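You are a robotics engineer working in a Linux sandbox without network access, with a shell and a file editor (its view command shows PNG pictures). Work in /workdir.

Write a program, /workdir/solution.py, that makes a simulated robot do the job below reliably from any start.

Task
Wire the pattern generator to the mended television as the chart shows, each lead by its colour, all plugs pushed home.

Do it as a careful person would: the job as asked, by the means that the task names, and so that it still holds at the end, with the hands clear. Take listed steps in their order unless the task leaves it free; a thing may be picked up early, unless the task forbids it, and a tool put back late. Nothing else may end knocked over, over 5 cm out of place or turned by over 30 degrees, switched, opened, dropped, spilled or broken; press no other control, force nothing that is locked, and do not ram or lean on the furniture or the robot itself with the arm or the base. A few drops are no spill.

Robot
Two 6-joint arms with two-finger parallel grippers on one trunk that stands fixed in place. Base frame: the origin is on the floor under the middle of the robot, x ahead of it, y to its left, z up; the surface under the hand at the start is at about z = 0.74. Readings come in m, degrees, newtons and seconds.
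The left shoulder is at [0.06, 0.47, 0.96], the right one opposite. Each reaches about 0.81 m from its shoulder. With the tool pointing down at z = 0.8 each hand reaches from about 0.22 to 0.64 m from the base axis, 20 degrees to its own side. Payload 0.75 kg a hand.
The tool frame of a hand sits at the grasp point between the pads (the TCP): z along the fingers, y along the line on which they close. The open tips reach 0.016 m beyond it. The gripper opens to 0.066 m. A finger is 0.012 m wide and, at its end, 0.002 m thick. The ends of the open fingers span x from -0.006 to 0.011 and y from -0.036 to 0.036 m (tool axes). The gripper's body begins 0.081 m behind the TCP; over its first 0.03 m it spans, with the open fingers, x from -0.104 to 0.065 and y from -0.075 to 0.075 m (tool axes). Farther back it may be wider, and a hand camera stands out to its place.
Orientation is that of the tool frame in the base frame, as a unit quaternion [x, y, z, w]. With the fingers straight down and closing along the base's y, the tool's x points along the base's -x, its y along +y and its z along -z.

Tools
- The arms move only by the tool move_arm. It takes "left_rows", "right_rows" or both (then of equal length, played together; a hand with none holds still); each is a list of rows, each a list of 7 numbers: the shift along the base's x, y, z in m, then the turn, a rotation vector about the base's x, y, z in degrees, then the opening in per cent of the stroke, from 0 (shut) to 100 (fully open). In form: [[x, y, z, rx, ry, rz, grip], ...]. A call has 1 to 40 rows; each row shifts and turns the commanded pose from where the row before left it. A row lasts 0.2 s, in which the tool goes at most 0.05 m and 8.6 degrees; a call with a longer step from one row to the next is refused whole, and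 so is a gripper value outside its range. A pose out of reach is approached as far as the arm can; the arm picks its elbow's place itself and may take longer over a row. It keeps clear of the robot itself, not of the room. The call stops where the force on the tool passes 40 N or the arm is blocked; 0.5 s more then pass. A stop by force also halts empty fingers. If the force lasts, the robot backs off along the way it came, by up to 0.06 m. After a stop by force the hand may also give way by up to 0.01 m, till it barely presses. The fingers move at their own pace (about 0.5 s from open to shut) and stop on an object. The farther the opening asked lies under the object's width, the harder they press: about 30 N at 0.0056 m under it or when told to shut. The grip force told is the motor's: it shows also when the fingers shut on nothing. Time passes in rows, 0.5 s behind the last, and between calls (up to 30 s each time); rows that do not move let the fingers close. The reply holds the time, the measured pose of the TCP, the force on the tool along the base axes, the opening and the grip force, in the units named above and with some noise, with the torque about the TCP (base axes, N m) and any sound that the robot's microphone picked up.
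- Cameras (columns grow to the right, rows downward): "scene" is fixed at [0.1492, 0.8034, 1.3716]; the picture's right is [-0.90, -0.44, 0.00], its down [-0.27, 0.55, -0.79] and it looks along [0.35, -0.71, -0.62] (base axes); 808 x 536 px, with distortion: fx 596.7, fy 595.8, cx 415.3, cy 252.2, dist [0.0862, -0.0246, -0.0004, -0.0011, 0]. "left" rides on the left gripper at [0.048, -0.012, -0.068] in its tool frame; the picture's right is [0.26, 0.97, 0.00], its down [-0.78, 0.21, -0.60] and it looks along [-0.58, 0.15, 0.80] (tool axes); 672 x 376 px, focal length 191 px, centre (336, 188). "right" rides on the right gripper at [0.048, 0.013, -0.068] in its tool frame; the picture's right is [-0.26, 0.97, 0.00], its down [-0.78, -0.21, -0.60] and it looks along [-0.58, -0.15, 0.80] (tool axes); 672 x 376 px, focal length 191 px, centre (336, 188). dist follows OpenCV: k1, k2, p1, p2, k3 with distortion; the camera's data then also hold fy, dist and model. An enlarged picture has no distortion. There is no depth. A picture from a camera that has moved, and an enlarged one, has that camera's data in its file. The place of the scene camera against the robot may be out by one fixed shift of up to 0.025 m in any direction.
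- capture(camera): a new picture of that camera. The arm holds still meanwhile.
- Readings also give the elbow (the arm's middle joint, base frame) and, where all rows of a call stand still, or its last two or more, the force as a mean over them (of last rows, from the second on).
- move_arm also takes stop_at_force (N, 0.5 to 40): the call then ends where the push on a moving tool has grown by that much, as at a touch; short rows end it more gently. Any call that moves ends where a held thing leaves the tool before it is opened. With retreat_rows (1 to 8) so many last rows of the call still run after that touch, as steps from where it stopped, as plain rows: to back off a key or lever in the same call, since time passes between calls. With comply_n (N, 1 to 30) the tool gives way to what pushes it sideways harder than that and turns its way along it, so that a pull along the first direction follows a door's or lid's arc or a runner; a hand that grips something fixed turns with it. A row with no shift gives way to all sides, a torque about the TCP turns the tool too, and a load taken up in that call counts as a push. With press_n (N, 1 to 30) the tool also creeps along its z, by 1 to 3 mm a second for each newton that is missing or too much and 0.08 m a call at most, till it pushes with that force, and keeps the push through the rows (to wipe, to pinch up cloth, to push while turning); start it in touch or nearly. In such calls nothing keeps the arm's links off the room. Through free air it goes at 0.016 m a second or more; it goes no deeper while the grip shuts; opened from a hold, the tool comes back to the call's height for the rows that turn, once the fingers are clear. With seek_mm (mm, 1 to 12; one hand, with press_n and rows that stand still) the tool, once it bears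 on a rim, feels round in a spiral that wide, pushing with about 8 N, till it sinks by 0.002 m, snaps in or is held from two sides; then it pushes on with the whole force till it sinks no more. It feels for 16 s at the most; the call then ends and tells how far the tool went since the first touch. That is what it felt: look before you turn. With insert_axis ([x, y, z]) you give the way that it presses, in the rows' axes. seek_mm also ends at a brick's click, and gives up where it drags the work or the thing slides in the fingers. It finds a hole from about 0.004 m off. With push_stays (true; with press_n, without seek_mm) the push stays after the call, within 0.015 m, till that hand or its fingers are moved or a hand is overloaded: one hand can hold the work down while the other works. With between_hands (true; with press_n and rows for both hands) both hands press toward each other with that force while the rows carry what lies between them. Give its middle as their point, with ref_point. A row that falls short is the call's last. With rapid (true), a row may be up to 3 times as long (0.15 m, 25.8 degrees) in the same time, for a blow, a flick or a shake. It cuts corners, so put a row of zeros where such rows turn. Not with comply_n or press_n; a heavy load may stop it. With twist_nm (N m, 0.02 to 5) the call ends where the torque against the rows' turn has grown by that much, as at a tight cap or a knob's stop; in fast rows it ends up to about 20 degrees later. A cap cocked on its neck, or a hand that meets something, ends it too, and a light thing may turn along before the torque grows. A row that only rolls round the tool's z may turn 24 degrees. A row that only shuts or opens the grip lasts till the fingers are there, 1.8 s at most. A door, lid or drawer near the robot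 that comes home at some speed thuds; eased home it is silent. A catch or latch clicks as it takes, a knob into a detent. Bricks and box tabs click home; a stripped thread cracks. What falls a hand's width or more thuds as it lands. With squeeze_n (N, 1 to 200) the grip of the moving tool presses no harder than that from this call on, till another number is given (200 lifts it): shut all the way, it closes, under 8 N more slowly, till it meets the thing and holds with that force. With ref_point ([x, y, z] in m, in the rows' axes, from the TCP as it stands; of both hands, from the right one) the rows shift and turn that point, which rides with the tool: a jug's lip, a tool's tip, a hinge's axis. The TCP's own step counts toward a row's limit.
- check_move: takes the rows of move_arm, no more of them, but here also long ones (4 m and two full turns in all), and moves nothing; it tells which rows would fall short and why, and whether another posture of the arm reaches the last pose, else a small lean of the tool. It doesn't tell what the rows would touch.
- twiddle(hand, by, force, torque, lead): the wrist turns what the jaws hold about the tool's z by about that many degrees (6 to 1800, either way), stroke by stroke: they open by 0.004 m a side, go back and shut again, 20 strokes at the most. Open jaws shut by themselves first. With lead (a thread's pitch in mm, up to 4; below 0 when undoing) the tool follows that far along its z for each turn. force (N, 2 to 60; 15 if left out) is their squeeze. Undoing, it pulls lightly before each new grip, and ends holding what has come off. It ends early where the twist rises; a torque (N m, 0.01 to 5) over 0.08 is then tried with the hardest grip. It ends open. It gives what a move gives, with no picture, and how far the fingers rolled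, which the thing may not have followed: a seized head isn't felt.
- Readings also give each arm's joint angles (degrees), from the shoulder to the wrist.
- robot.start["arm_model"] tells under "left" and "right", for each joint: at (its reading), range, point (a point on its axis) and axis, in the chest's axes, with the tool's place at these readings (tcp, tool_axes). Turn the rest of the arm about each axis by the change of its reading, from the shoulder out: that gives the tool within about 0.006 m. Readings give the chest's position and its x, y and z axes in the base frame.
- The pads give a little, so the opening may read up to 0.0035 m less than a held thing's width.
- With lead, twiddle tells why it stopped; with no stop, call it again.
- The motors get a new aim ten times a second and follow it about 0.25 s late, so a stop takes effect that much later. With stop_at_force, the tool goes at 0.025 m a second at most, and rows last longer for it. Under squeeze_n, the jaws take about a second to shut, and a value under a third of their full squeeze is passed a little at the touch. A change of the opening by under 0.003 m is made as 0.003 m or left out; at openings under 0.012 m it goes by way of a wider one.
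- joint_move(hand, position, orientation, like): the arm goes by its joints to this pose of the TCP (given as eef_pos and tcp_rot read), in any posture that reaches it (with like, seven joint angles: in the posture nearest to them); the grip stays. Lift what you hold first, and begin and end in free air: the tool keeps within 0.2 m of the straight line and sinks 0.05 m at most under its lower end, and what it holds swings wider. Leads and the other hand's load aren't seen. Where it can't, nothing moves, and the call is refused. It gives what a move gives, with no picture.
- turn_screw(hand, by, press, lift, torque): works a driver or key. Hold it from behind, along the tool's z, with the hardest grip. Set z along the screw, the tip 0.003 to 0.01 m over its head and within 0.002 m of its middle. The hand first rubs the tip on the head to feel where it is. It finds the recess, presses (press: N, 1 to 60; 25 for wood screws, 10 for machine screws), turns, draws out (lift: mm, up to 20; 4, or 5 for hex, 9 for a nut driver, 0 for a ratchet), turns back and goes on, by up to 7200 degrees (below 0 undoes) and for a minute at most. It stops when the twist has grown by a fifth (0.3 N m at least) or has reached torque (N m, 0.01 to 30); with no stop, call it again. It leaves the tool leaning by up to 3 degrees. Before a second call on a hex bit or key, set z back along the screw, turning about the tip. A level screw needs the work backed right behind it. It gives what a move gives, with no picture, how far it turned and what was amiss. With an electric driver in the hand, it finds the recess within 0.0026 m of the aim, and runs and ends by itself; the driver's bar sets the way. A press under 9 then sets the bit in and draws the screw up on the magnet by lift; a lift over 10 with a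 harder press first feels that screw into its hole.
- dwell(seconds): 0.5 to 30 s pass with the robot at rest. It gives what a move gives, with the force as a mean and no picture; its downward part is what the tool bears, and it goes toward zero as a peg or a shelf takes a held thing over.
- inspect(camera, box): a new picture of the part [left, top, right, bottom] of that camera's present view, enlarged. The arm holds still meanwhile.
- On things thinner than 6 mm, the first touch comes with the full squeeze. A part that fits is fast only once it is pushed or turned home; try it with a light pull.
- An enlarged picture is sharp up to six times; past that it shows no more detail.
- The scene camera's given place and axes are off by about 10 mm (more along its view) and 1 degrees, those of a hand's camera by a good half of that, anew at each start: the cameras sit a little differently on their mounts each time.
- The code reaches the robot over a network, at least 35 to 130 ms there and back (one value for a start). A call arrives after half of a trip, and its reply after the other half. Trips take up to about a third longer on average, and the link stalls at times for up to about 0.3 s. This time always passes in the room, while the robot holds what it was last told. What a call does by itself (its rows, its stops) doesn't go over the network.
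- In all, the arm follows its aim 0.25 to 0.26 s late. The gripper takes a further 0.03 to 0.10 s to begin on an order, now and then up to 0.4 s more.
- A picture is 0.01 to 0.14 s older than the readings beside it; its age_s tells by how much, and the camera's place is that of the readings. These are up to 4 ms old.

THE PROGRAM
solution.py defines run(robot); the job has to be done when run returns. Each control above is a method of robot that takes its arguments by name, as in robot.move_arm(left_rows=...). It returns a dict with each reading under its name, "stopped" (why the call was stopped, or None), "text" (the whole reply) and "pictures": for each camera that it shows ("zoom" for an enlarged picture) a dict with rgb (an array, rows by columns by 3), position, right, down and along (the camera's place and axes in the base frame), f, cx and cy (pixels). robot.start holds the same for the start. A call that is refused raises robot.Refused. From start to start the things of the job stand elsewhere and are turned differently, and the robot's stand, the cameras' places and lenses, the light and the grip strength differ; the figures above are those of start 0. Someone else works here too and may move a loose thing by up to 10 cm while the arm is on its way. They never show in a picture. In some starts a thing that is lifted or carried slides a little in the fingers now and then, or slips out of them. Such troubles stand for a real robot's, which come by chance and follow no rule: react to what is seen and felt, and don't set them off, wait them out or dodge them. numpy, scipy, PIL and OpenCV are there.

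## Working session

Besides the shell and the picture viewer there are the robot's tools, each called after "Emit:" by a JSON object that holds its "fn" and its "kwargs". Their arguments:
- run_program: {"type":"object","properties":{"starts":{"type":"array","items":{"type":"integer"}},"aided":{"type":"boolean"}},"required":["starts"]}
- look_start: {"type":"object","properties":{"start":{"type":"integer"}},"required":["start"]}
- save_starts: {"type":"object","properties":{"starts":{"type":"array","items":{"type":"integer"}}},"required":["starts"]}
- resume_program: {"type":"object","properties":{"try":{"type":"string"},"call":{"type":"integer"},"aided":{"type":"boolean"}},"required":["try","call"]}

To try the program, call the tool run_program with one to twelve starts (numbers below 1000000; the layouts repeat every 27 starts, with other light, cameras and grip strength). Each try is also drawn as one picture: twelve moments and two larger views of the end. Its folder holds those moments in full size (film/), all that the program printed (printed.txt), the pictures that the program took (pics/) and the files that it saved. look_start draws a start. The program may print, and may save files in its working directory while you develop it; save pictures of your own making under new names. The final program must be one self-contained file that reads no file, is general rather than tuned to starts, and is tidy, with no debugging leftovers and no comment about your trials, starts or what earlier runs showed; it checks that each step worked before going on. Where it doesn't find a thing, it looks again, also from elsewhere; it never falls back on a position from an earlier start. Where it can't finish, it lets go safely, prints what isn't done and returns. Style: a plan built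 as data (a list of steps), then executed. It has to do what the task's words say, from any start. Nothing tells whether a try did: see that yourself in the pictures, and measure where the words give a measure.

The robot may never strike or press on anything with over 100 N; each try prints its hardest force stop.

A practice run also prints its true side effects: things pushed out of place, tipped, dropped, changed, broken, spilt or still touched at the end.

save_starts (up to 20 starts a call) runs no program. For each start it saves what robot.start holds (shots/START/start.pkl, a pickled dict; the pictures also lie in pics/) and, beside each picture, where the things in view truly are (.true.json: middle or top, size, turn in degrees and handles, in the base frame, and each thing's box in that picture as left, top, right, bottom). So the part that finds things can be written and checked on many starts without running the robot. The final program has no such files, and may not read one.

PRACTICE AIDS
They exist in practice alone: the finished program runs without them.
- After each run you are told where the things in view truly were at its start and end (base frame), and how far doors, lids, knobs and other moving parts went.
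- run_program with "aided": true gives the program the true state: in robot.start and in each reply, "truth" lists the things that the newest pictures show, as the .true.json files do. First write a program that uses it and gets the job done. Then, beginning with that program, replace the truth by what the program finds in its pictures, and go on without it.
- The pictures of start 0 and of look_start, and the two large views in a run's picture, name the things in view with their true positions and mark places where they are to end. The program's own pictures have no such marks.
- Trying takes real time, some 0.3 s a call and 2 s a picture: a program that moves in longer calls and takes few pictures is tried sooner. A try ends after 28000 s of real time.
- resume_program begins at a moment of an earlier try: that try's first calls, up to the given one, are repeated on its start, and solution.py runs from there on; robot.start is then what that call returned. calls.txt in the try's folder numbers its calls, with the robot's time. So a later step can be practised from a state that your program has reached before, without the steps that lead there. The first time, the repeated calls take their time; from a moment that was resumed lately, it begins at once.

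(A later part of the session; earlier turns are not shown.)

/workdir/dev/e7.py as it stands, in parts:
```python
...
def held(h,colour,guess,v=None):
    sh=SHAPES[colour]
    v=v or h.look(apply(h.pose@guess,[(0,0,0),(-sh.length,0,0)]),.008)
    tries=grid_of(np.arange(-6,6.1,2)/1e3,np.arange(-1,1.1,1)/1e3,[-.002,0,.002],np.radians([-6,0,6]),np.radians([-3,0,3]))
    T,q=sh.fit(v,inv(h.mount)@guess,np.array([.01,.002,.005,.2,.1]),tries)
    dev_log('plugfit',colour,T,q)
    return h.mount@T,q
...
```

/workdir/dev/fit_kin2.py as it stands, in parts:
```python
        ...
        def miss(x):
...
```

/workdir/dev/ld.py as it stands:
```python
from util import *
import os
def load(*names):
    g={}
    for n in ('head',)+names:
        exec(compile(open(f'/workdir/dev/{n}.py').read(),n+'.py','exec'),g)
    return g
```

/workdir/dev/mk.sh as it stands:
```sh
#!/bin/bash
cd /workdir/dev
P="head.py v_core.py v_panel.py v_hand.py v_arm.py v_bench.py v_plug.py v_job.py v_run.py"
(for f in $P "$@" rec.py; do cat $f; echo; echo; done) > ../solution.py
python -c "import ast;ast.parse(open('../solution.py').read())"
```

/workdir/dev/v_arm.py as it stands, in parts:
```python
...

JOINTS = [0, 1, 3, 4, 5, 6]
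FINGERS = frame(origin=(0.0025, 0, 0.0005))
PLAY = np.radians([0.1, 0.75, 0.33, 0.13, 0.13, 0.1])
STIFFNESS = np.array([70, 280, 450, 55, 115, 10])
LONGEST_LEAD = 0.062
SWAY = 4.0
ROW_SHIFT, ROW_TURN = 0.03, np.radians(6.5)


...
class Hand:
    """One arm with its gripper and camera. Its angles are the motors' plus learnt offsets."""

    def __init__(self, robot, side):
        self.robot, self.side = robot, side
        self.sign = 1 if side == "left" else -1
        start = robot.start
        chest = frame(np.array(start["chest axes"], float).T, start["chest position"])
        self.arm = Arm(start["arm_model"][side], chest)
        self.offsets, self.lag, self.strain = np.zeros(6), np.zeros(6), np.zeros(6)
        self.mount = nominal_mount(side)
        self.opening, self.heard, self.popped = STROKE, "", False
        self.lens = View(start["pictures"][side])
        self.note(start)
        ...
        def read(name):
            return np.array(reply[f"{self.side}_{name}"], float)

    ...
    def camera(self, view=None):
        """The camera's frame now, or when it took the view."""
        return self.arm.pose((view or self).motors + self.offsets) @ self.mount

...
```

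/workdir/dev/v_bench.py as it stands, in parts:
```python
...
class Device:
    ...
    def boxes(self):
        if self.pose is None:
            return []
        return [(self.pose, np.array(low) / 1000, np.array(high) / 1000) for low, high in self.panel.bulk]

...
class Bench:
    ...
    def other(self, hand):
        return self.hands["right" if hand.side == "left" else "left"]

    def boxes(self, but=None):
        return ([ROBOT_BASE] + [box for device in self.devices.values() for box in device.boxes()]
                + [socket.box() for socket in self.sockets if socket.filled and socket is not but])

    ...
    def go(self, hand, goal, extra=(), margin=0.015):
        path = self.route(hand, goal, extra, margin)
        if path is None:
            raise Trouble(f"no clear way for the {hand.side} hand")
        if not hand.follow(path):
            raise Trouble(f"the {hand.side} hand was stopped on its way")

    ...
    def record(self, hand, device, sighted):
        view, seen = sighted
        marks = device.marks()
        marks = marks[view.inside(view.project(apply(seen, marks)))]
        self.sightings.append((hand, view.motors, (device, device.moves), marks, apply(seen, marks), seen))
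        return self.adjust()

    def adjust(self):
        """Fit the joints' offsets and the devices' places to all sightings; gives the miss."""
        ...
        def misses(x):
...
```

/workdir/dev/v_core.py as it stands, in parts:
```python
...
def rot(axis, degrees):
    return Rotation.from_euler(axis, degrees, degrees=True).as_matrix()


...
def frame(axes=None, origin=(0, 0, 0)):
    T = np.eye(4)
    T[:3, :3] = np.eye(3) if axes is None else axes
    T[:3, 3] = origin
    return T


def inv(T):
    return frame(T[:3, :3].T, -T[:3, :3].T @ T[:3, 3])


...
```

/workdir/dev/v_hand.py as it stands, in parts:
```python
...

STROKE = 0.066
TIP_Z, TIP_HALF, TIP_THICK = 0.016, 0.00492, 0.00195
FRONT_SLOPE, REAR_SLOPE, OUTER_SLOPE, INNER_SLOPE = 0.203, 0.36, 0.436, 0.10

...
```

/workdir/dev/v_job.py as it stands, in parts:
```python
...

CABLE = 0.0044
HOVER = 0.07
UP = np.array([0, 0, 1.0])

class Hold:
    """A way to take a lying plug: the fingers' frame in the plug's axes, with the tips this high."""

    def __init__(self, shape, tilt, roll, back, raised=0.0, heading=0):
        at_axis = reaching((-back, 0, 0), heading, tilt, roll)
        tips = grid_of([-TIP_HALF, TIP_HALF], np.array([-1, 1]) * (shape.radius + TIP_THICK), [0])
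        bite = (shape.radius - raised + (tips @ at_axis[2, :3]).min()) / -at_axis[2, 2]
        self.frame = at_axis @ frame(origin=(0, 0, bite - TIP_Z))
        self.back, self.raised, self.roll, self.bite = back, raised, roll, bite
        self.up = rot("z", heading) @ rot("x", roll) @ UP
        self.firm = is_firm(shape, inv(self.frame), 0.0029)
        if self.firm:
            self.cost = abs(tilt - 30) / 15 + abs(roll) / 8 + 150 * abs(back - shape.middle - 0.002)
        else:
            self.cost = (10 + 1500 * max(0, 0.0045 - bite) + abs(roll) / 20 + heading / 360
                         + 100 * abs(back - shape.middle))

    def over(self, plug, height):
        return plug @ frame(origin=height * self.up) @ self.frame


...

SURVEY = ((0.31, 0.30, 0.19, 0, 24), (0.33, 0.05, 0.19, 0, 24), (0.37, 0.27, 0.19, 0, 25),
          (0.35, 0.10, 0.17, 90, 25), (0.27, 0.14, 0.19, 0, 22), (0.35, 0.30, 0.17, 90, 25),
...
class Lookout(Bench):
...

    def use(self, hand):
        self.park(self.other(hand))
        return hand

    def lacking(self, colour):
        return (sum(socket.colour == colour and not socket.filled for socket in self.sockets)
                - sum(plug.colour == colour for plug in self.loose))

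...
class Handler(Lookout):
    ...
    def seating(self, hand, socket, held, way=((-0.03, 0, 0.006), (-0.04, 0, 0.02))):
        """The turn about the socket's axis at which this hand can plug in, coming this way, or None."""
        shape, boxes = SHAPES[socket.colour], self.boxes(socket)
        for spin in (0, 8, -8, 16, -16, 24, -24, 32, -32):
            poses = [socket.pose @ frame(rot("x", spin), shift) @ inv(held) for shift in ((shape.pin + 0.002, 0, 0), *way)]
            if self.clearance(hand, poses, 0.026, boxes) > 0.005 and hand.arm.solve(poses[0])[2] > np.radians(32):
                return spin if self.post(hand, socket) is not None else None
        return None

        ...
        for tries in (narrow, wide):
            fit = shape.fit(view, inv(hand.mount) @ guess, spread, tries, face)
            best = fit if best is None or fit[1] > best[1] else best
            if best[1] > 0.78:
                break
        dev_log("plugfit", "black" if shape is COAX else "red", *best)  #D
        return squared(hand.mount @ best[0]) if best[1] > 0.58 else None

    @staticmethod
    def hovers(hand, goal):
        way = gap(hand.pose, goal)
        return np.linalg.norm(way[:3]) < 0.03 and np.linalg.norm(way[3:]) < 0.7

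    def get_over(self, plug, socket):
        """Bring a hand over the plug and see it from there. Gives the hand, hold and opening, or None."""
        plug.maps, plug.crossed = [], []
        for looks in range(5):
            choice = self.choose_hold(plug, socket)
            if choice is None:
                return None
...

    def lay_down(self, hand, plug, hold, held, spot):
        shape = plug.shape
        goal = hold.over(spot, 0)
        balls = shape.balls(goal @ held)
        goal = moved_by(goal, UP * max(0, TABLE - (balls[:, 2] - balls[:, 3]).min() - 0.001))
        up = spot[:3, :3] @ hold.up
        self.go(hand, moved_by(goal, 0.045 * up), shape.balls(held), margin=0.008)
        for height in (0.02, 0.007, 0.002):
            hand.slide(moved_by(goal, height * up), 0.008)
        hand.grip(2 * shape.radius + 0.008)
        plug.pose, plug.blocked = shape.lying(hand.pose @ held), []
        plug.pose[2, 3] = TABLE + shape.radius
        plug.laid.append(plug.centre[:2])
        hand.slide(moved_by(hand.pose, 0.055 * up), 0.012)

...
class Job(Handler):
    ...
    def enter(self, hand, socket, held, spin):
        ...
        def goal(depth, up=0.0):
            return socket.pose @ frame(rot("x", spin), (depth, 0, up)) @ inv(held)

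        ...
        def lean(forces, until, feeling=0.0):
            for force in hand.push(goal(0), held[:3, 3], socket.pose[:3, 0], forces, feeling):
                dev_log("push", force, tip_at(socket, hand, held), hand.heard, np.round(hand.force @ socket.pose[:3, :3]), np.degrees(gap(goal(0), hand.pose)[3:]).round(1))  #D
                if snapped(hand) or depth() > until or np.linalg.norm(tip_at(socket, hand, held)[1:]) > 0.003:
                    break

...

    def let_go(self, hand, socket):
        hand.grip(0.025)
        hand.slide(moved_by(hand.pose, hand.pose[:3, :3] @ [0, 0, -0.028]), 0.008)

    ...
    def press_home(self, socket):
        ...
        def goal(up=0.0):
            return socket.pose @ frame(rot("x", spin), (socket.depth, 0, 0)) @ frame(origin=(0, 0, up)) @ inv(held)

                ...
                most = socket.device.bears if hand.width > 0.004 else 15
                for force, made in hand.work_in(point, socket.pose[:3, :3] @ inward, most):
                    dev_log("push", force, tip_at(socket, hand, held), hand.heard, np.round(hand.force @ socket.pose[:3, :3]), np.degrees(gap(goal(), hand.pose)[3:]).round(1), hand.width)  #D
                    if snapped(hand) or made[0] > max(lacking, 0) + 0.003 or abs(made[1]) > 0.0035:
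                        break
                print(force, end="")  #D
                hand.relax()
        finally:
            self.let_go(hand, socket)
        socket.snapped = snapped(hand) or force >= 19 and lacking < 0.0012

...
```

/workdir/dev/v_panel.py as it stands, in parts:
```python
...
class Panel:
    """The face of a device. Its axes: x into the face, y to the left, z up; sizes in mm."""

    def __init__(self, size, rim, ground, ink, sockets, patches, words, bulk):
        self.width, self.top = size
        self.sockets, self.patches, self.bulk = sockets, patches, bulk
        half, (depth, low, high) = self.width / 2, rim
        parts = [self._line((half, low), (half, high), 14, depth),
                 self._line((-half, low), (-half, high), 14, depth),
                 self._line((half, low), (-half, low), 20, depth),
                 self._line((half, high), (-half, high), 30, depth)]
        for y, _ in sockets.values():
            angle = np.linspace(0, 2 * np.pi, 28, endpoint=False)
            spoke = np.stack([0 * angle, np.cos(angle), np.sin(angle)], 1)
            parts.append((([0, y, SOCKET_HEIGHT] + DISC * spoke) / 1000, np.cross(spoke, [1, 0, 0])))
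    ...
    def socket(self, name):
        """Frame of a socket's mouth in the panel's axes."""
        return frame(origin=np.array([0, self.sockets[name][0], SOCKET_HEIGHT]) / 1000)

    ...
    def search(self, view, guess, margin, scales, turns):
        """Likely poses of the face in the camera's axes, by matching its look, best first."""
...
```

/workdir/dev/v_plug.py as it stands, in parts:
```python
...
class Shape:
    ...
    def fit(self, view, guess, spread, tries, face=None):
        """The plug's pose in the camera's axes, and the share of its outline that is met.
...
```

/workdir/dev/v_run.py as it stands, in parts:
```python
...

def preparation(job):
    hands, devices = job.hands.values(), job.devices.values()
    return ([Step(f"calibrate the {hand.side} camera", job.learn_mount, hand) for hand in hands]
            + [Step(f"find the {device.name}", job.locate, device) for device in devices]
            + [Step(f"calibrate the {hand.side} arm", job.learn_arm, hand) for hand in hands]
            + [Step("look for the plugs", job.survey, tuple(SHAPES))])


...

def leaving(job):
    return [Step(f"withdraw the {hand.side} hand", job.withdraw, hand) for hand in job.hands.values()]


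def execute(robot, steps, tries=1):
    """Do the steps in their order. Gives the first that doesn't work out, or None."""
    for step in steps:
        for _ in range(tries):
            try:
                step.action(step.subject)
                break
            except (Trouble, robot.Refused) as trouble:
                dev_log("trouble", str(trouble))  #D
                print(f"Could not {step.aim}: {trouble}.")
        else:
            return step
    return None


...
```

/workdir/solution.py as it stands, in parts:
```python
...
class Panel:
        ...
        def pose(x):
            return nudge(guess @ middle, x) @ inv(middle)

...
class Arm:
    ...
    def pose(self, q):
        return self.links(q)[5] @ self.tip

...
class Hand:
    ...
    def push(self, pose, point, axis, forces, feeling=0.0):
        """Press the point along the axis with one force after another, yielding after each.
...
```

```bash
cd /workdir/dev && cat v_bench.py
```

```text
# ---------------------------------------------------------------- the bench

CHART = (("yellow", "VIDEO", "VIDEO"), ("white", "LEFT", "LEFT"), ("red", "RIGHT", "RIGHT"),
         ("black", "RF OUT", "AERIAL"))
TABLE = 0.74
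OUTSIDE = np.eye(4)
OFFSET_SPREAD = np.radians([1.0, 1.2, 1.2, 3, 3, 3])
ROBOT_BASE = (OUTSIDE, np.array([-0.5, -1, 0]), np.array([0.185, 1, 0.842]))
SEARCHES = {
    "far": ((190, 80), np.exp(np.arange(-0.3, 0.31, 0.075)),
            [(a, 0, b) for a in (-4, 0, 4) for b in range(-32, 33, 8)]),
    "near": ((44, 36), np.exp(np.arange(-0.15, 0.16, 0.05)), [(a, 0, b) for a in (-3, 0, 3) for b in (-6, 0, 6)])}
TABLE_TOP = (OUTSIDE, np.array([0, -2, 0]), np.array([2, 2, TABLE]))


class Device:
    """The generator or the television, the push (N) that it bears, and its place once it is seen."""

    def __init__(self, name, side, bears):
        self.name, self.side, self.bears, self.panel = name, side, bears, PANELS[name]
        self.pose = None
        self.moves = 0

    def boxes(self):
        if self.pose is None:
            return []
        return [(self.pose, np.array(low) / 1000, np.array(high) / 1000) for low, high in self.panel.bulk]

    def corners(self):
        half, top = self.panel.width / 2000, self.panel.top / 1000
        return np.array([(0, y, z) for y in (half, -half) for z in (0, top)])

    def marks(self):
        return np.vstack([self.corners()] + [self.panel.socket(n)[:3, 3] for n in self.panel.sockets])


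class Socket:
    """A socket that the chart names, and the colour of the lead that belongs in it."""

    def __init__(self, device, name, colour):
        self.device, self.name, self.colour = device, name, colour
        self.depth = self.hand = None
        self.snapped = self.home = False
        self.setbacks = 0

    def __str__(self):
        return f"the {self.colour} lead in {self.name} of the {self.device.name}"

    @property
    def filled(self):
        return self.depth is not None

    @property
    def pose(self):
        return self.device.pose @ self.device.panel.socket(self.name)

    def box(self):
        return self.pose, np.array([-0.05, -0.007, -0.008]), np.array([0, 0.007, 0.007])


def standing(x, y, heading):
    return frame(rot("z", heading), (x, y, TABLE))


def levelled(pose):
    """The panel stood upright on the table, with its sockets where the pose has them."""
    middle = apply(pose, (0, 0, SOCKET_HEIGHT / 1000))
    return standing(middle[0], middle[1], heading_of(pose))


class Bench:
    """The two hands and the two devices: getting about, and knowing where things stand."""

    def __init__(self, robot):
        self.hands = {side: Hand(robot, side) for side in ("left", "right")}
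        self.devices = {"generator": Device("generator", "left", 21),
                        "television": Device("television", "right", 27)}
        self.sockets = [Socket(device, name, colour) for colour, *names in CHART
                        for device, name in zip(self.devices.values(), names)]
        self.sightings = []

    # -- getting about

    def other(self, hand):
        return self.hands["right" if hand.side == "left" else "left"]

    def boxes(self, but=None):
        return ([ROBOT_BASE] + [box for device in self.devices.values() for box in device.boxes()]
                + [socket.box() for socket in self.sockets if socket.filled and socket is not but])

    def room(self, hand, path, width, extra=()):
        """Least distance of the arm from everything but the table, along these angles."""
        balls = np.vstack([arm_balls(hand, q, width, extra) for q in path])
        other = self.other(hand)
        theirs = arm_balls(other, other.q, other.width)
        apart = np.linalg.norm(balls[:, None, :3] - theirs[:, :3], axis=-1) - balls[:, 3:] - theirs[:, 3]
        return min(room_left(balls, self.boxes()), apart.min() - 0.02)

    def route(self, hand, goal, extra=(), margin=0.015):
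        """A clear path of angles to the pose, or None."""
        end = hand.arm.solve(goal)
        if end is None:
            return None
        width, begin = max(hand.width, hand.opening), hand.pose

        def clear(path):
            balls = np.vstack([arm_balls(hand, q, width, extra) for q in path])
            return min(self.room(hand, path, width, extra), room_left(balls, [TABLE_TOP]) - 0.012)

        def raised(pose, height, pull):
            x, _, z = pose[:3, 3]
            return moved_by(pose, (pull * (0.37 - x), 0, max(0, TABLE + height - z)))

        need = min(margin, clear([hand.q]) - 0.002, clear([end]) - 0.002)
        stride = 0.02 if len(extra) else ROW_SHIFT
        best, most = None, min(need, 0.004) - 0.002
        for height, pull in [(0, 0)] + [(h, p) for h in (0.08, 0.12, 0.17, 0.26) for p in (0, 0.5, 1)]:
            out = hand.line(raised(begin, height, pull)) if height else [hand.q]
            back = hand.line(raised(goal, height, pull), end) if height else []
            if out is None or back is None:
                continue
            back = back[::-1] + [end]
            path = (out if height else []) + hand.swing(out[-1], back[0], stride) + back[1:]
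            left = clear(path)
            if left >= need:
                return path
            if left > most:
                best, most = path, left
        return best

    def go(self, hand, goal, extra=(), margin=0.015):
        path = self.route(hand, goal, extra, margin)
        if path is None:
            raise Trouble(f"no clear way for the {hand.side} hand")
        if not hand.follow(path):
            raise Trouble(f"the {hand.side} hand was stopped on its way")

    def can_stand(self, hand, pose, width, margin):
        q = hand.arm.solve(pose)
        return q is not None and self.room(hand, [q], width) >= margin

    def park(self, hand):
        goal = reaching((0.31, hand.sign * 0.5, TABLE + 0.2), hand.sign * 60, 10)
        if np.linalg.norm(hand.pose[:3, 3] - goal[:3, 3]) > 0.05:
            self.go(hand, goal)

    # -- the hand's camera

    def learn_mount(self, hand):
        """Find where the camera sits, from its view of the open fingers over the table."""
        hand.opening = STROKE
        best = None
        for x, y, heading in ((0.33, 0.36, 90), (0.36, 0.44, 70), (0.31, 0.26, 100)):
            self.go(hand, reaching((x, hand.sign * y, TABLE + 0.14), hand.sign * heading, 10))
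            tips = apply(hand.pose, [(0, y, TIP_Z) for y in (-STROKE / 2, STROKE / 2)])
            fit = fit_mount(hand.side, [hand.look(), hand.look(tips, 0.026)], hand.width)
            best = fit if best is None or fit[1] > best[1] else best
            if best[1] > 0.85:
                break
        dev_log("mount", hand.side, best)  #D
        if best[1] < 0.6:
            raise Trouble(f"the {hand.side} camera doesn't show its fingers clearly")
        hand.mount = best[0]
        self.park(hand)

    # -- the devices

    def match(self, device, view, guess, spread):
        """The panel's pose in the camera's axes and the quality of the fit, searched round a guess."""
        if spread == "close":
            fits = [device.panel.refine(view, pose, 0.01, 0.22) for pose in device.panel.track(view, guess)]
        else:
            found = device.panel.search(view, guess, *SEARCHES[spread])
            fits = [device.panel.refine(view, pose, 0.05, 0.6) for score, pose in found[:2] if score > 0.25]
        dev_log("match", device.name, spread, 0 if spread == "close" else found[0][0], [f[1] for f in fits])  #D
        return max(fits, key=lambda fit: fit[1], default=(guess, 0.0))

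    def sight(self, hand, device, spread, guess=None):
        """Look at a panel. Gives the view and the panel's pose in its axes, or None."""
        guess = device.pose if guess is None else guess
        if spread == "far":
            view = hand.look()
            rough, quality = self.match(device, view, inv(hand.camera()) @ guess, spread)
            if quality < 0.45:
                return None
            guess, spread = hand.camera() @ rough, "near"
        view = hand.look(apply(guess, device.corners()), 0.03 if spread == "near" else 0.01)
        seen, quality = self.match(device, view, inv(hand.camera()) @ guess, spread)
        upright = (hand.camera() @ seen)[2, 2] > np.cos(np.radians(12))
        return (view, seen) if quality > 0.64 and upright else None

    def find(self, hand, device):
        """Search for a device from several places."""
        ahead = standing(0.5, 0.08 if device.side == "left" else -0.21, 0)
        guess = ahead if device.pose is None else device.pose
        for x, aside, height in ((0.34, 0, 0.22), (0.32, 0.09, 0.24), (0.32, -0.09, 0.24), (0.29, 0, 0.2)):
            y = hand.sign * max(0.0, hand.sign * (guess[1, 3] + aside))
            post = reaching((x, y, TABLE + height), 0, 48)
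            if not self.can_stand(hand, post, hand.width, 0.02):
                continue
            self.go(hand, post)
            sighted = self.sight(hand, device, "far", moved_by(guess, (0, aside, 0)))
            if sighted:
                device.pose = levelled(hand.camera() @ sighted[1])
                device.moves += 1
                return sighted
        raise Trouble(f"the {device.name} is not to be seen")

    def locate(self, device):
        hand = self.hands[device.side]
        self.record(hand, device, self.find(hand, device))
        self.park(hand)

    def record(self, hand, device, sighted):
        view, seen = sighted
        marks = device.marks()
        marks = marks[view.inside(view.project(apply(seen, marks)))]
        self.sightings.append((hand, view.motors, (device, device.moves), marks, apply(seen, marks), seen))
        return self.adjust()

    def adjust(self):
        """Fit the joints' offsets and the devices' places to all sightings; gives the miss."""
        hands = list(self.hands.values())
        places = {key: levelled(hand.arm.pose(motors + hand.offsets) @ hand.mount @ seen)
                  for hand, motors, key, _, _, seen in self.sightings}

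        def unpack(x):
            poses = {key: nudge(pose, np.r_[dx, dy, 0, 0, 0, spin])
                     for (key, pose), (dx, dy, spin) in zip(places.items(), x[12:].reshape(-1, 3))}
            return dict(zip(hands, x[:12].reshape(2, 6))), poses

        def misses(x):
            offsets, poses = unpack(x)
            parts = []
            for hand, motors, key, marks, points, _ in self.sightings:
                camera = hand.arm.pose(motors + offsets[hand]) @ hand.mount
                expected = apply(inv(camera) @ poses[key], marks)
                parts.append((unit(expected) - unit(points)).ravel() / 0.004)
            return np.concatenate(parts)

        start = np.r_[hands[0].offsets, hands[1].offsets, np.zeros(3 * len(places))]
        fit = least_squares(lambda x: np.r_[misses(x), x[:12] / np.tile(OFFSET_SPREAD, 2)], start, loss="soft_l1",
                            x_scale=0.01, max_nfev=15)
        offsets, poses = unpack(fit.x)
        for hand in hands:
            hand.offsets = offsets[hand]
        for (device, moves), pose in poses.items():
            if moves == device.moves:
                device.pose = pose
        miss = 0.004 * np.sqrt(np.mean(misses(fit.x) ** 2))
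        dev_log("adjust", np.degrees(fit.x[:12]), miss, {k[0].name: p for k, p in poses.items()})  #D
        return miss

    def telling(self, hand, device, q):
        """What a view of the panel in this posture tells of the offsets and the two devices."""
        pose, _, J = hand.arm.spread(q)
        eye = (pose @ hand.mount)[:3, 3]
        column = 6 + 3 * list(self.devices).index(device.name)
        rows = []
        for mark in apply(device.pose, device.corners()):
            shift = np.zeros((3, 12))
            shift[:, :6] = J[:3] + np.cross(J[3:].T, mark - pose[:3, 3]).T
            shift[:, column:column + 3] = -np.c_[np.eye(3)[:, :2], np.cross([0, 0, 1], mark - device.pose[:3, 3])]
            ray = mark - eye
            rows.append((shift - np.outer(unit(ray), unit(ray) @ shift)) / np.linalg.norm(ray) / 0.004)
        rows = np.vstack(rows)
        return rows.T @ rows

    def viewpoints(self, hand):
        """Postures, far apart, in which the hand's camera has a whole panel in view."""
        chance, found = np.random.default_rng(1), []
        visible = past_fingers(hand.mount, hand.opening)
        known = [device for device in self.devices.values() if device.pose is not None]
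        for k in range(2500):
            device = known[k % len(known)]
            x, y, z, heading, tilt, roll = chance.uniform([-0.24, -0.2, 0.07, -60, 15, -25],
                                                          [-0.06, 0.2, 0.26, 100, 55, 25])
            post = device.pose @ reaching((x, y, z), hand.sign * heading, tilt, roll)
            marks = apply(inv(post @ hand.mount) @ device.pose, device.marks())
            facing = -apply(inv(device.pose) @ post, hand.mount[:3, 3])[0] / np.linalg.norm(marks, axis=1).mean()
            if facing < 0.42 or not (hand.lens.inside(hand.lens.project(marks), 14) & visible(marks)).all():
                continue
            q = hand.arm.solve(post)
            if q is not None and q[4] > 0.45 and self.room(hand, [q], hand.opening) > 0.025:
                found.append((device, post, self.telling(hand, device, q)))
        return found

    def learn_arm(self, hand, wanted=7):
        """Find how far the joints' readings are out, by viewing the panels in many postures."""
        known = np.diag(1 / np.r_[OFFSET_SPREAD, [0.1] * 6] ** 2)
        hand.opening = 0.04
        posts, count = self.viewpoints(hand), 0
        for _ in range(min(2 * wanted, len(posts))):
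            gains = [np.linalg.slogdet(known + told)[1] for _, _, told in posts]
            device, post, told = posts.pop(int(np.argmax(gains)))
            path = self.route(hand, post, margin=0.025)
            if path is None or not hand.follow(path):
                continue
            sighted = self.sight(hand, device, "near") or self.sight(hand, device, "far")
            if sighted:
                off = np.linalg.norm((hand.camera() @ sighted[1] - device.pose)[:2, 3])
                device.moves += off > (0.05 if count < 2 else 0.02)
                self.record(hand, device, sighted)
                known, count = known + told, count + 1
            if count == wanted:
                break
        if count < 3:
            raise Trouble(f"the {hand.side} camera got too few views of the panels")
        self.park(hand)
```

```bash
cd /workdir/dev && cat t_col.py; cat replay.py; python -c "import pyflakes" ; python -c "import pycodestyle"; python --version
```

```text
from ld import *
import glob,re,pickle
g=load('v_core','v_panel','v_hand','v_arm','v_bench','v_plug'); globals().update(g)
def body(view,shape,T):
    eye=inv(T)[:3,3]; up=unit(eye*[0,1,1]); side=np.cross(up,[1,0,0])
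    b,a=grid_of(np.linspace(shape.parts[1,0]+.002,shape.parts[2,0]-.002,12),np.linspace(-.6,.6,5)).T
    P=apply(T,np.outer(b,[-1,0,0])+shape.radius*(np.outer(np.cos(a),up)+np.outer(np.sin(a),side)))
    px=view.project(P); ok=view.inside(px)
    return view.sample(view.image,px)[ok]
out=[]
for d in sorted(glob.glob('/workdir/runs/03[18]_*'))+sorted(glob.glob('/workdir/runs/040_*')):
    run,st=map(int,re.findall(r'(\d+)_start(\d+)',d)[0]); pend=None
    for k,v in log(run,st):
        if k=='call':
            n=v[0]
            if v[3]['pictures']: pic=list(v[3]['pictures'].values())[0]; fits=[]
        elif k=='note':
            who=None
            if v[0]=='plugfit': fits.append(v)
            if v[0]=='clutter': who,col='confirm',v[1]
            if v[0]=='hold': cur=v[1].split()[1]
            if v[0]=='measure' or v[0]=='taken' and v[3] is not None: who,col='hand',cur
            if v[0]=='say' and v[1]=='check' and v[2]>.6: who,col='check',None
            if who:
                f=max(fits,key=lambda f:f[3]); p=dict(pic); p['rgb']=cv2.imdecode(p['rgb'],cv2.IMREAD_UNCHANGED)
                s=body(View(p),SHAPES[f[1]],f[2])
                out.append((run,st,n,who,col or ('black' if f[1]=='black' else '?'),np.median(s,0)))
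pickle.dump(out,open('cols.pkl','wb'))
from util import *
import glob
class End(BaseException): pass
class Fake:
    class Refused(Exception): pass
    def __init__(s,L,stop=10**9):
        s.start=[v for k,v in L if k=='start'][0]; s.calls=[v for k,v in L if k=='call']; s.i=0; s.stop=stop
    def __getattr__(s,name):
        def f(**k):
            if s.i>=min(len(s.calls),s.stop): raise End
            n,nm,kk,r=s.calls[s.i]
            if nm!=name: print('DIVERGED at',n,nm,name); raise End
            s.i+=1; return r
        return f
def replay(run,st,stop=10**9,src=None,hook=None):
    d=glob.glob(f'/workdir/runs/{run:03d}_start{st}')[0]
    g={};exec(compile(open(src or d+'/solution.py').read(),'sol','exec'),g)
    keep={}
    for c in('Bench','Job'):
        if c in g:
            def wrap(cls,old):
                def init(s,*a,**k): keep['b']=s; old(s,*a,**k)
                cls.__init__=init
            wrap(g[c],g[c].__init__)
    if hook: hook(g)
    try: g['_run'](Fake(dlog(run,st),stop))
    except End: pass
    return g,keep['b']
def truth(st):
    T={}
    for f in glob.glob(f'/workdir/shots/{st%27}/pics/*.true.json'):
        J=json.load(open(f))
        for t in (J if isinstance(J,list) else J['things']):
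            if not any(np.allclose(t['centre'],u['centre'],atol=.003) for u in T.get(t['name'],[])): T.setdefault(t['name'],[]).append(t)
    return T
Python 3.13.15Traceback (most recent call last):
  File "<string>", line 1, in <module>
    import pyflakes
ModuleNotFoundError: No module named 'pyflakes'
Traceback (most recent call last):
  File "<string>", line 1, in <module>
    import pycodestyle
ModuleNotFoundError: No module named 'pycodestyle'
```

```bash
cd /workdir/dev && python - <<'E'
import pickle,numpy as np,collections
O=pickle.load(open('cols.pkl','rb'))
def cls(c):
    red,green,blue=c+6
    if red>1.5*green: return {'red'}
    if red>1.35*blue: return {'yellow'}
    return {n for n,ok in(('white',green>105),('black',green<165)) if ok}
cnt=collections.Counter()
for run,st,n,who,col,c in O:
    k=cls(c)
    if col=='?': cnt[who,col,tuple(sorted(k))]+=1; 
    else:
        cnt[who,col,col in k]+=1
        if col not in k and who!='hand': print(run,st,n,who,col,c.round())
for k,v in sorted(cnt.items(),key=str): print(k,v)
for who in('confirm','check','hand'):
  for col in('white','black','yellow','red'):
    A=np.array([c+6 for r,s,n,w,cc,c in O if w==who and (cc==col or cc=='?' and col in cls(c) and col!='black')])
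    print(who,col,len(A),'g',np.percentile(A[:,1],[0,1,99,100]).round(),'r/g',np.percentile(A[:,0]/A[:,1],[0,1,99,100]).round(2),'r/b',np.percentile(A[:,0]/A[:,2],[0,1,99,100]).round(2))
E
```

```text
31 38 57 confirm white [249. 242. 109.]
40 46 49 confirm white [254. 241. 115.]
40 50 68 confirm white [241. 237. 114.]
40 50 332 confirm white [255. 241.  85.]
('check', '?', ('black', 'white')) 1
('check', '?', ('red',)) 170
('check', '?', ('white',)) 164
('check', '?', ('yellow',)) 158
('check', 'black', True) 172
('confirm', 'black', True) 166
('confirm', 'red', True) 175
('confirm', 'white', False) 4
('confirm', 'white', True) 149
('confirm', 'yellow', True) 178
('hand', 'black', False) 3
('hand', 'black', True) 346
('hand', 'red', True) 276
('hand', 'white', False) 13
('hand', 'white', True) 237
('hand', 'yellow', False) 1
('hand', 'yellow', True) 253
confirm white 153 g [164. 183. 261. 261.] r/g [0.96 0.96 1.06 1.06] r/b [0.94 0.94 2.19 2.87]
confirm black 166 g [ 42.  43. 117. 136.] r/g [0.92 0.93 1.07 1.08] r/b [0.82 0.82 1.05 1.09]
confirm yellow 178 g [129. 132. 261. 261.] r/g [0.99 1.   1.23 1.23] r/b [1.52 1.64 5.24 6.01]
confirm red 175 g [ 43.  46. 123. 147.] r/g [1.77 2.12 3.18 3.33] r/b [1.75 2.11 4.24 4.33]
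check white 165 g [159. 174. 261. 261.] r/g [0.96 0.97 1.06 1.07] r/b [0.94 0.94 1.11 1.11]
check black 172 g [ 42.  44. 103. 112.] r/g [0.94 0.94 1.07 1.07] r/b [0.84 0.84 1.05 1.06]
check yellow 158 g [143. 146. 261. 261.] r/g [1.   1.   1.21 1.22] r/b [1.74 2.   4.98 5.04]
check red 170 g [ 47.  48. 105. 110.] r/g [2.33 2.47 3.11 3.2 ] r/b [2.3  2.45 3.47 3.5 ]
hand white 250 g [ 85.  91. 260. 261.] r/g [0.95 0.96 1.16 1.19] r/b [0.9  0.91 4.35 4.56]
hand black 349 g [26. 30. 78. 83.] r/g [0.92 0.93 1.16 1.19] r/b [0.79 0.81 1.26 1.53]
hand yellow 254 g [ 64.  75. 244. 260.] r/g [1.   1.06 1.25 2.01] r/b [2.64 3.12 6.33 6.87]
hand red 276 g [19. 25. 80. 82.] r/g [1.92 2.07 3.41 3.52] r/b [2.56 2.69 4.7  4.8 ]
```

```bash
cd /workdir/dev && cat > head.py <<'E'
"""Wire the pattern generator to the television as the chart shows, each lead by its colour.

The hand cameras and the arms are first calibrated against the fingers and the two devices' panels.
Then each plug is found on the table, taken, led into its socket by sight and touch, pushed home and
looked at again. The plan is a list of steps, made anew from what is known whenever a step fails.

Unless said otherwise, lengths are in metres and a pose is a 4 x 4 matrix in the base frame.
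"""
from collections import namedtuple

import cv2
import numpy as np
from scipy.optimize import least_squares
from scipy.spatial.transform import Rotation
DEV = []  #D
def dev_log(*a):  #D
    DEV.append(("note", a))  #D
E
python - <<'E'
def sub(fn,*pairs):
    s=open(fn).read()
    for a,b in pairs:
        assert s.count(a)==1,(fn,a,s.count(a))
        s=s.replace(a,b)
    open(fn,'w').write(s)
sub('v_bench.py',
 ("        return self.adjust()\n","        self.adjust()\n"),
 ('to all sightings; gives the miss."""','to all sightings."""'),
 ("np.mean(misses(fit.x) ** 2))\n","np.mean(misses(fit.x) ** 2))  #D\n"),
 ("        return miss\n",""),
 ('''CHART = (("yellow"''','''# The chart's rows: a lead's colour, its socket on the generator and its socket on the television.
CHART = (("yellow"'''),
 ('''    """The generator or the television, the push (N) that it bears, and its place once it is seen."""
''','''    """The generator or the television, the push (N) that it bears, and its place once it is seen.

    moves counts how often it was found in a new place, so that older sightings aren't tied to this one.
    """
'''),
 ('''    """A socket that the chart names, and the colour of the lead that belongs in it."""
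''','''    """A socket that the chart names, and the colour of the lead that belongs in it.

    depth tells how far a plug's pin is in it, snapped that it was heard or felt to go home,
    and home that a look has borne this out.
    """
'''),
 ('''    def boxes(self, but=None):
''','''    def boxes(self, but=None):
        """What the arms have to keep clear of, as (pose, low corner, high corner)."""
'''),
 ('''    def record(self, hand, device, sighted):
''','''    def record(self, hand, device, sighted):
        """Add a sighting of a panel to those from which the arms are calibrated."""
'''),
)
sub('v_arm.py',
 ('''JOINTS = [0, 1, 3, 4, 5, 6]
FINGERS = frame(origin=(0.0025, 0, 0.0005))
PLAY = np.radians([0.1, 0.75, 0.33, 0.13, 0.13, 0.1])
STIFFNESS = np.array([70, 280, 450, 55, 115, 10])
LONGEST_LEAD = 0.062
SWAY = 4.0
ROW_SHIFT, ROW_TURN = 0.03, np.radians(6.5)
''','''JOINTS = [0, 1, 3, 4, 5, 6]                             # which of the seven readings are those of joints
FINGERS = frame(origin=(0.0025, 0, 0.0005))             # the fingers' middle in the tool's axes
PLAY = np.radians([0.1, 0.75, 0.33, 0.13, 0.13, 0.1])   # how far friction keeps each joint behind its aim
STIFFNESS = np.array([70, 280, 450, 55, 115, 10])       # of each joint, N m per radian
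LONGEST_LEAD = 0.062                                    # of the aim over the hand while it presses
SWAY = 4.0                                              # sideways force (N) that works a tight plug in
ROW_SHIFT, ROW_TURN = 0.03, np.radians(6.5)
'''),
 ('''    """One arm with its gripper and camera. Its angles are the motors' plus learnt offsets."""
''','''    """One arm with its gripper and camera. Its angles are the motors' plus learnt offsets.

    The motors' aim lies ahead of the angles by lag, for friction, and by strain, for what holds it back.
    """
'''),
)
sub('v_job.py',
 ('''CABLE = 0.0044
HOVER = 0.07
''','''CABLE = 0.0044      # a cord's thickness
HOVER = 0.07        # height from which a hand looks at what it is about to take
'''),
 ('''    """A way to take a lying plug: the fingers' frame in the plug's axes, with the tips this high."""
''','''    """A way to take a lying plug: the fingers' frame in the plug's axes, with the tips this high.

    A firm hold serves for plugging in; the others only for laying the plug down in a better place.
    """
'''),
 ('''SURVEY = ((0.31''','''# Poses from which the left hand looks over the table: x, y, height, heading, tilt. The right one mirrors them.
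SURVEY = ((0.31'''),
 ('''    def use(self, hand):
''','''    def use(self, hand):
        """Give this hand the room, by parking the other."""
'''),
 ('''    def lacking(self, colour):
''','''    def lacking(self, colour):
        """How many loose plugs of this colour are still to be found."""
'''),
 ('''    def lay_down(self, hand, plug, hold, held, spot):
''','''    def lay_down(self, hand, plug, hold, held, spot):
        """Carry the held plug to the spot, set it on the table and let go."""
'''),
 ('''            poses = [socket.pose @ frame(rot("x", spin), shift) @ inv(held) for shift in ((shape.pin + 0.002, 0, 0), *way)]
''','''            poses = [socket.pose @ frame(rot("x", spin), shift) @ inv(held)
                     for shift in ((shape.pin + 0.002, 0, 0), *way)]
'''),
)
sub('v_panel.py',
 ('''    """The face of a device. Its axes: x into the face, y to the left, z up; sizes in mm."""
''','''    """The face of a device. Its axes: x into the face, y to the left, z up; sizes in mm.

    Sockets are given as (y, colour), coloured patches and printed words by their edges,
    and the bulk of the device as boxes.
    """
'''))
sub('v_hand.py',
 ('''STROKE = 0.066
''','''STROKE = 0.066
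# A fingertip's reach, half width and thickness, and how the finger's four faces slope away from it.
'''))
sub('v_run.py',
 ("except (Trouble, robot.Refused) as trouble:","except (Trouble, robot.Refused, ValueError, cv2.error) as trouble:"),
 ('''def preparation(job):
''','''def preparation(job):
    """The steps that come before any plug is touched."""
'''),
 ('''def leaving(job):
''','''def leaving(job):
    """The steps that leave the hands open and clear of the work."""
'''))
E
cat > final.py <<'E'
import re,ast,collections,sys
parts=[]
for f in "head v_core v_panel v_hand v_arm v_bench v_plug v_job v_run".split():
    parts.append('\n'.join(l.rstrip() for l in open(f'/workdir/dev/{f}.py').read().split('\n') if not l.rstrip().endswith('#D')).strip('\n'))
src='\n\n\n'.join(parts)+'\n'
T=ast.parse(src)
for i,l in enumerate(src.split('\n'),1):
    if len(l)>120: print('long',i,len(l))
    if re.search(r'dev_log|DEV|#D',l): print('dev',i,l)
loads=collections.Counter(); 
for n in ast.walk(T):
    if isinstance(n,ast.Name) and isinstance(n.ctx,ast.Load): loads[n.id]+=1
    if isinstance(n,ast.Attribute) and isinstance(n.ctx,ast.Load): loads[n.attr]+=1
for n in ast.walk(T):
    if isinstance(n,(ast.FunctionDef,ast.ClassDef)) and not loads[n.name] and n.name not in('run','__init__','__str__'): print('unused def',n.name)
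    if isinstance(n,ast.Attribute) and isinstance(n.ctx,ast.Store) and not loads[n.attr]: print('unused attr',n.attr,n.lineno)
    if isinstance(n,ast.FunctionDef):
        L={m.id for m in ast.walk(n) if isinstance(m,ast.Name) and isinstance(m.ctx,ast.Load)}
        S={m.id for m in ast.walk(n) if isinstance(m,ast.Name) and isinstance(m.ctx,ast.Store)}|{a.arg for a in n.args.args}
        if S-L-{'_','self'}: print('unused local',n.name,S-L-{'_','self'})
for n in T.body:
    if isinstance(n,ast.Assign):
        for m in ast.walk(n):
            if isinstance(m,ast.Name) and isinstance(m.ctx,ast.Store) and not loads[m.id]: print('unused const',m.id)
import symtable,builtins
top=symtable.symtable(src,'s','exec'); G={s.get_name() for s in top.get_symbols() if s.is_assigned() or s.is_imported() or s.is_namespace()}|set(dir(builtins))
def walk(t):
    for s in t.get_symbols():
        if s.is_global() and s.get_name() not in G: print('undefined',t.get_name(),s.get_name())
    for c in t.get_children(): walk(c)
walk(top)
open(sys.argv[1],'w').write(src); print(src.count('\n'),'lines')
E
python final.py /tmp/final.py; ./mk.sh; python -c "
import sys; sys.path.insert(0,'/tmp'); import final; print(final.run)"; grep -n "print(" /tmp/final.py
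```

```text
unused local enter {'force'}
unused local let_go {'socket'}
unused local lean {'force'}
2288 lines
<function run at 0x7f8b38698180>
2274:                print(f"Could not {step.aim}: {trouble}.")
2288:    print("Not done: " + "; ".join(undone) + "." if undone else "All eight plugs are home, as the chart shows.")
```

```bash
cd /workdir/dev && python - <<'E'
s=open('v_job.py').read()
s=s.replace("def let_go(self, hand, socket):\n",'@staticmethod\n    def let_go(hand):\n        """Open the fingers and draw them back off a plug that sticks in its socket."""\n').replace("self.let_go(hand, socket)","self.let_go(hand)")
s=s.replace('''for force in hand.push(goal(0), held[:3, 3], socket.pose[:3, 0], forces, feeling):
                dev_log("push", force,''','''for _ in hand.push(goal(0), held[:3, 3], socket.pose[:3, 0], forces, feeling):
                dev_log("push", _,''')
open('v_job.py','w').write(s)
E
python final.py /tmp/final.py; ./mk.sh; grep -n "let_go" ../solution.py
```

```text
2290 lines
2066:    def let_go(hand):
2134:            self.let_go(hand)
2168:                self.let_go(hand)
```

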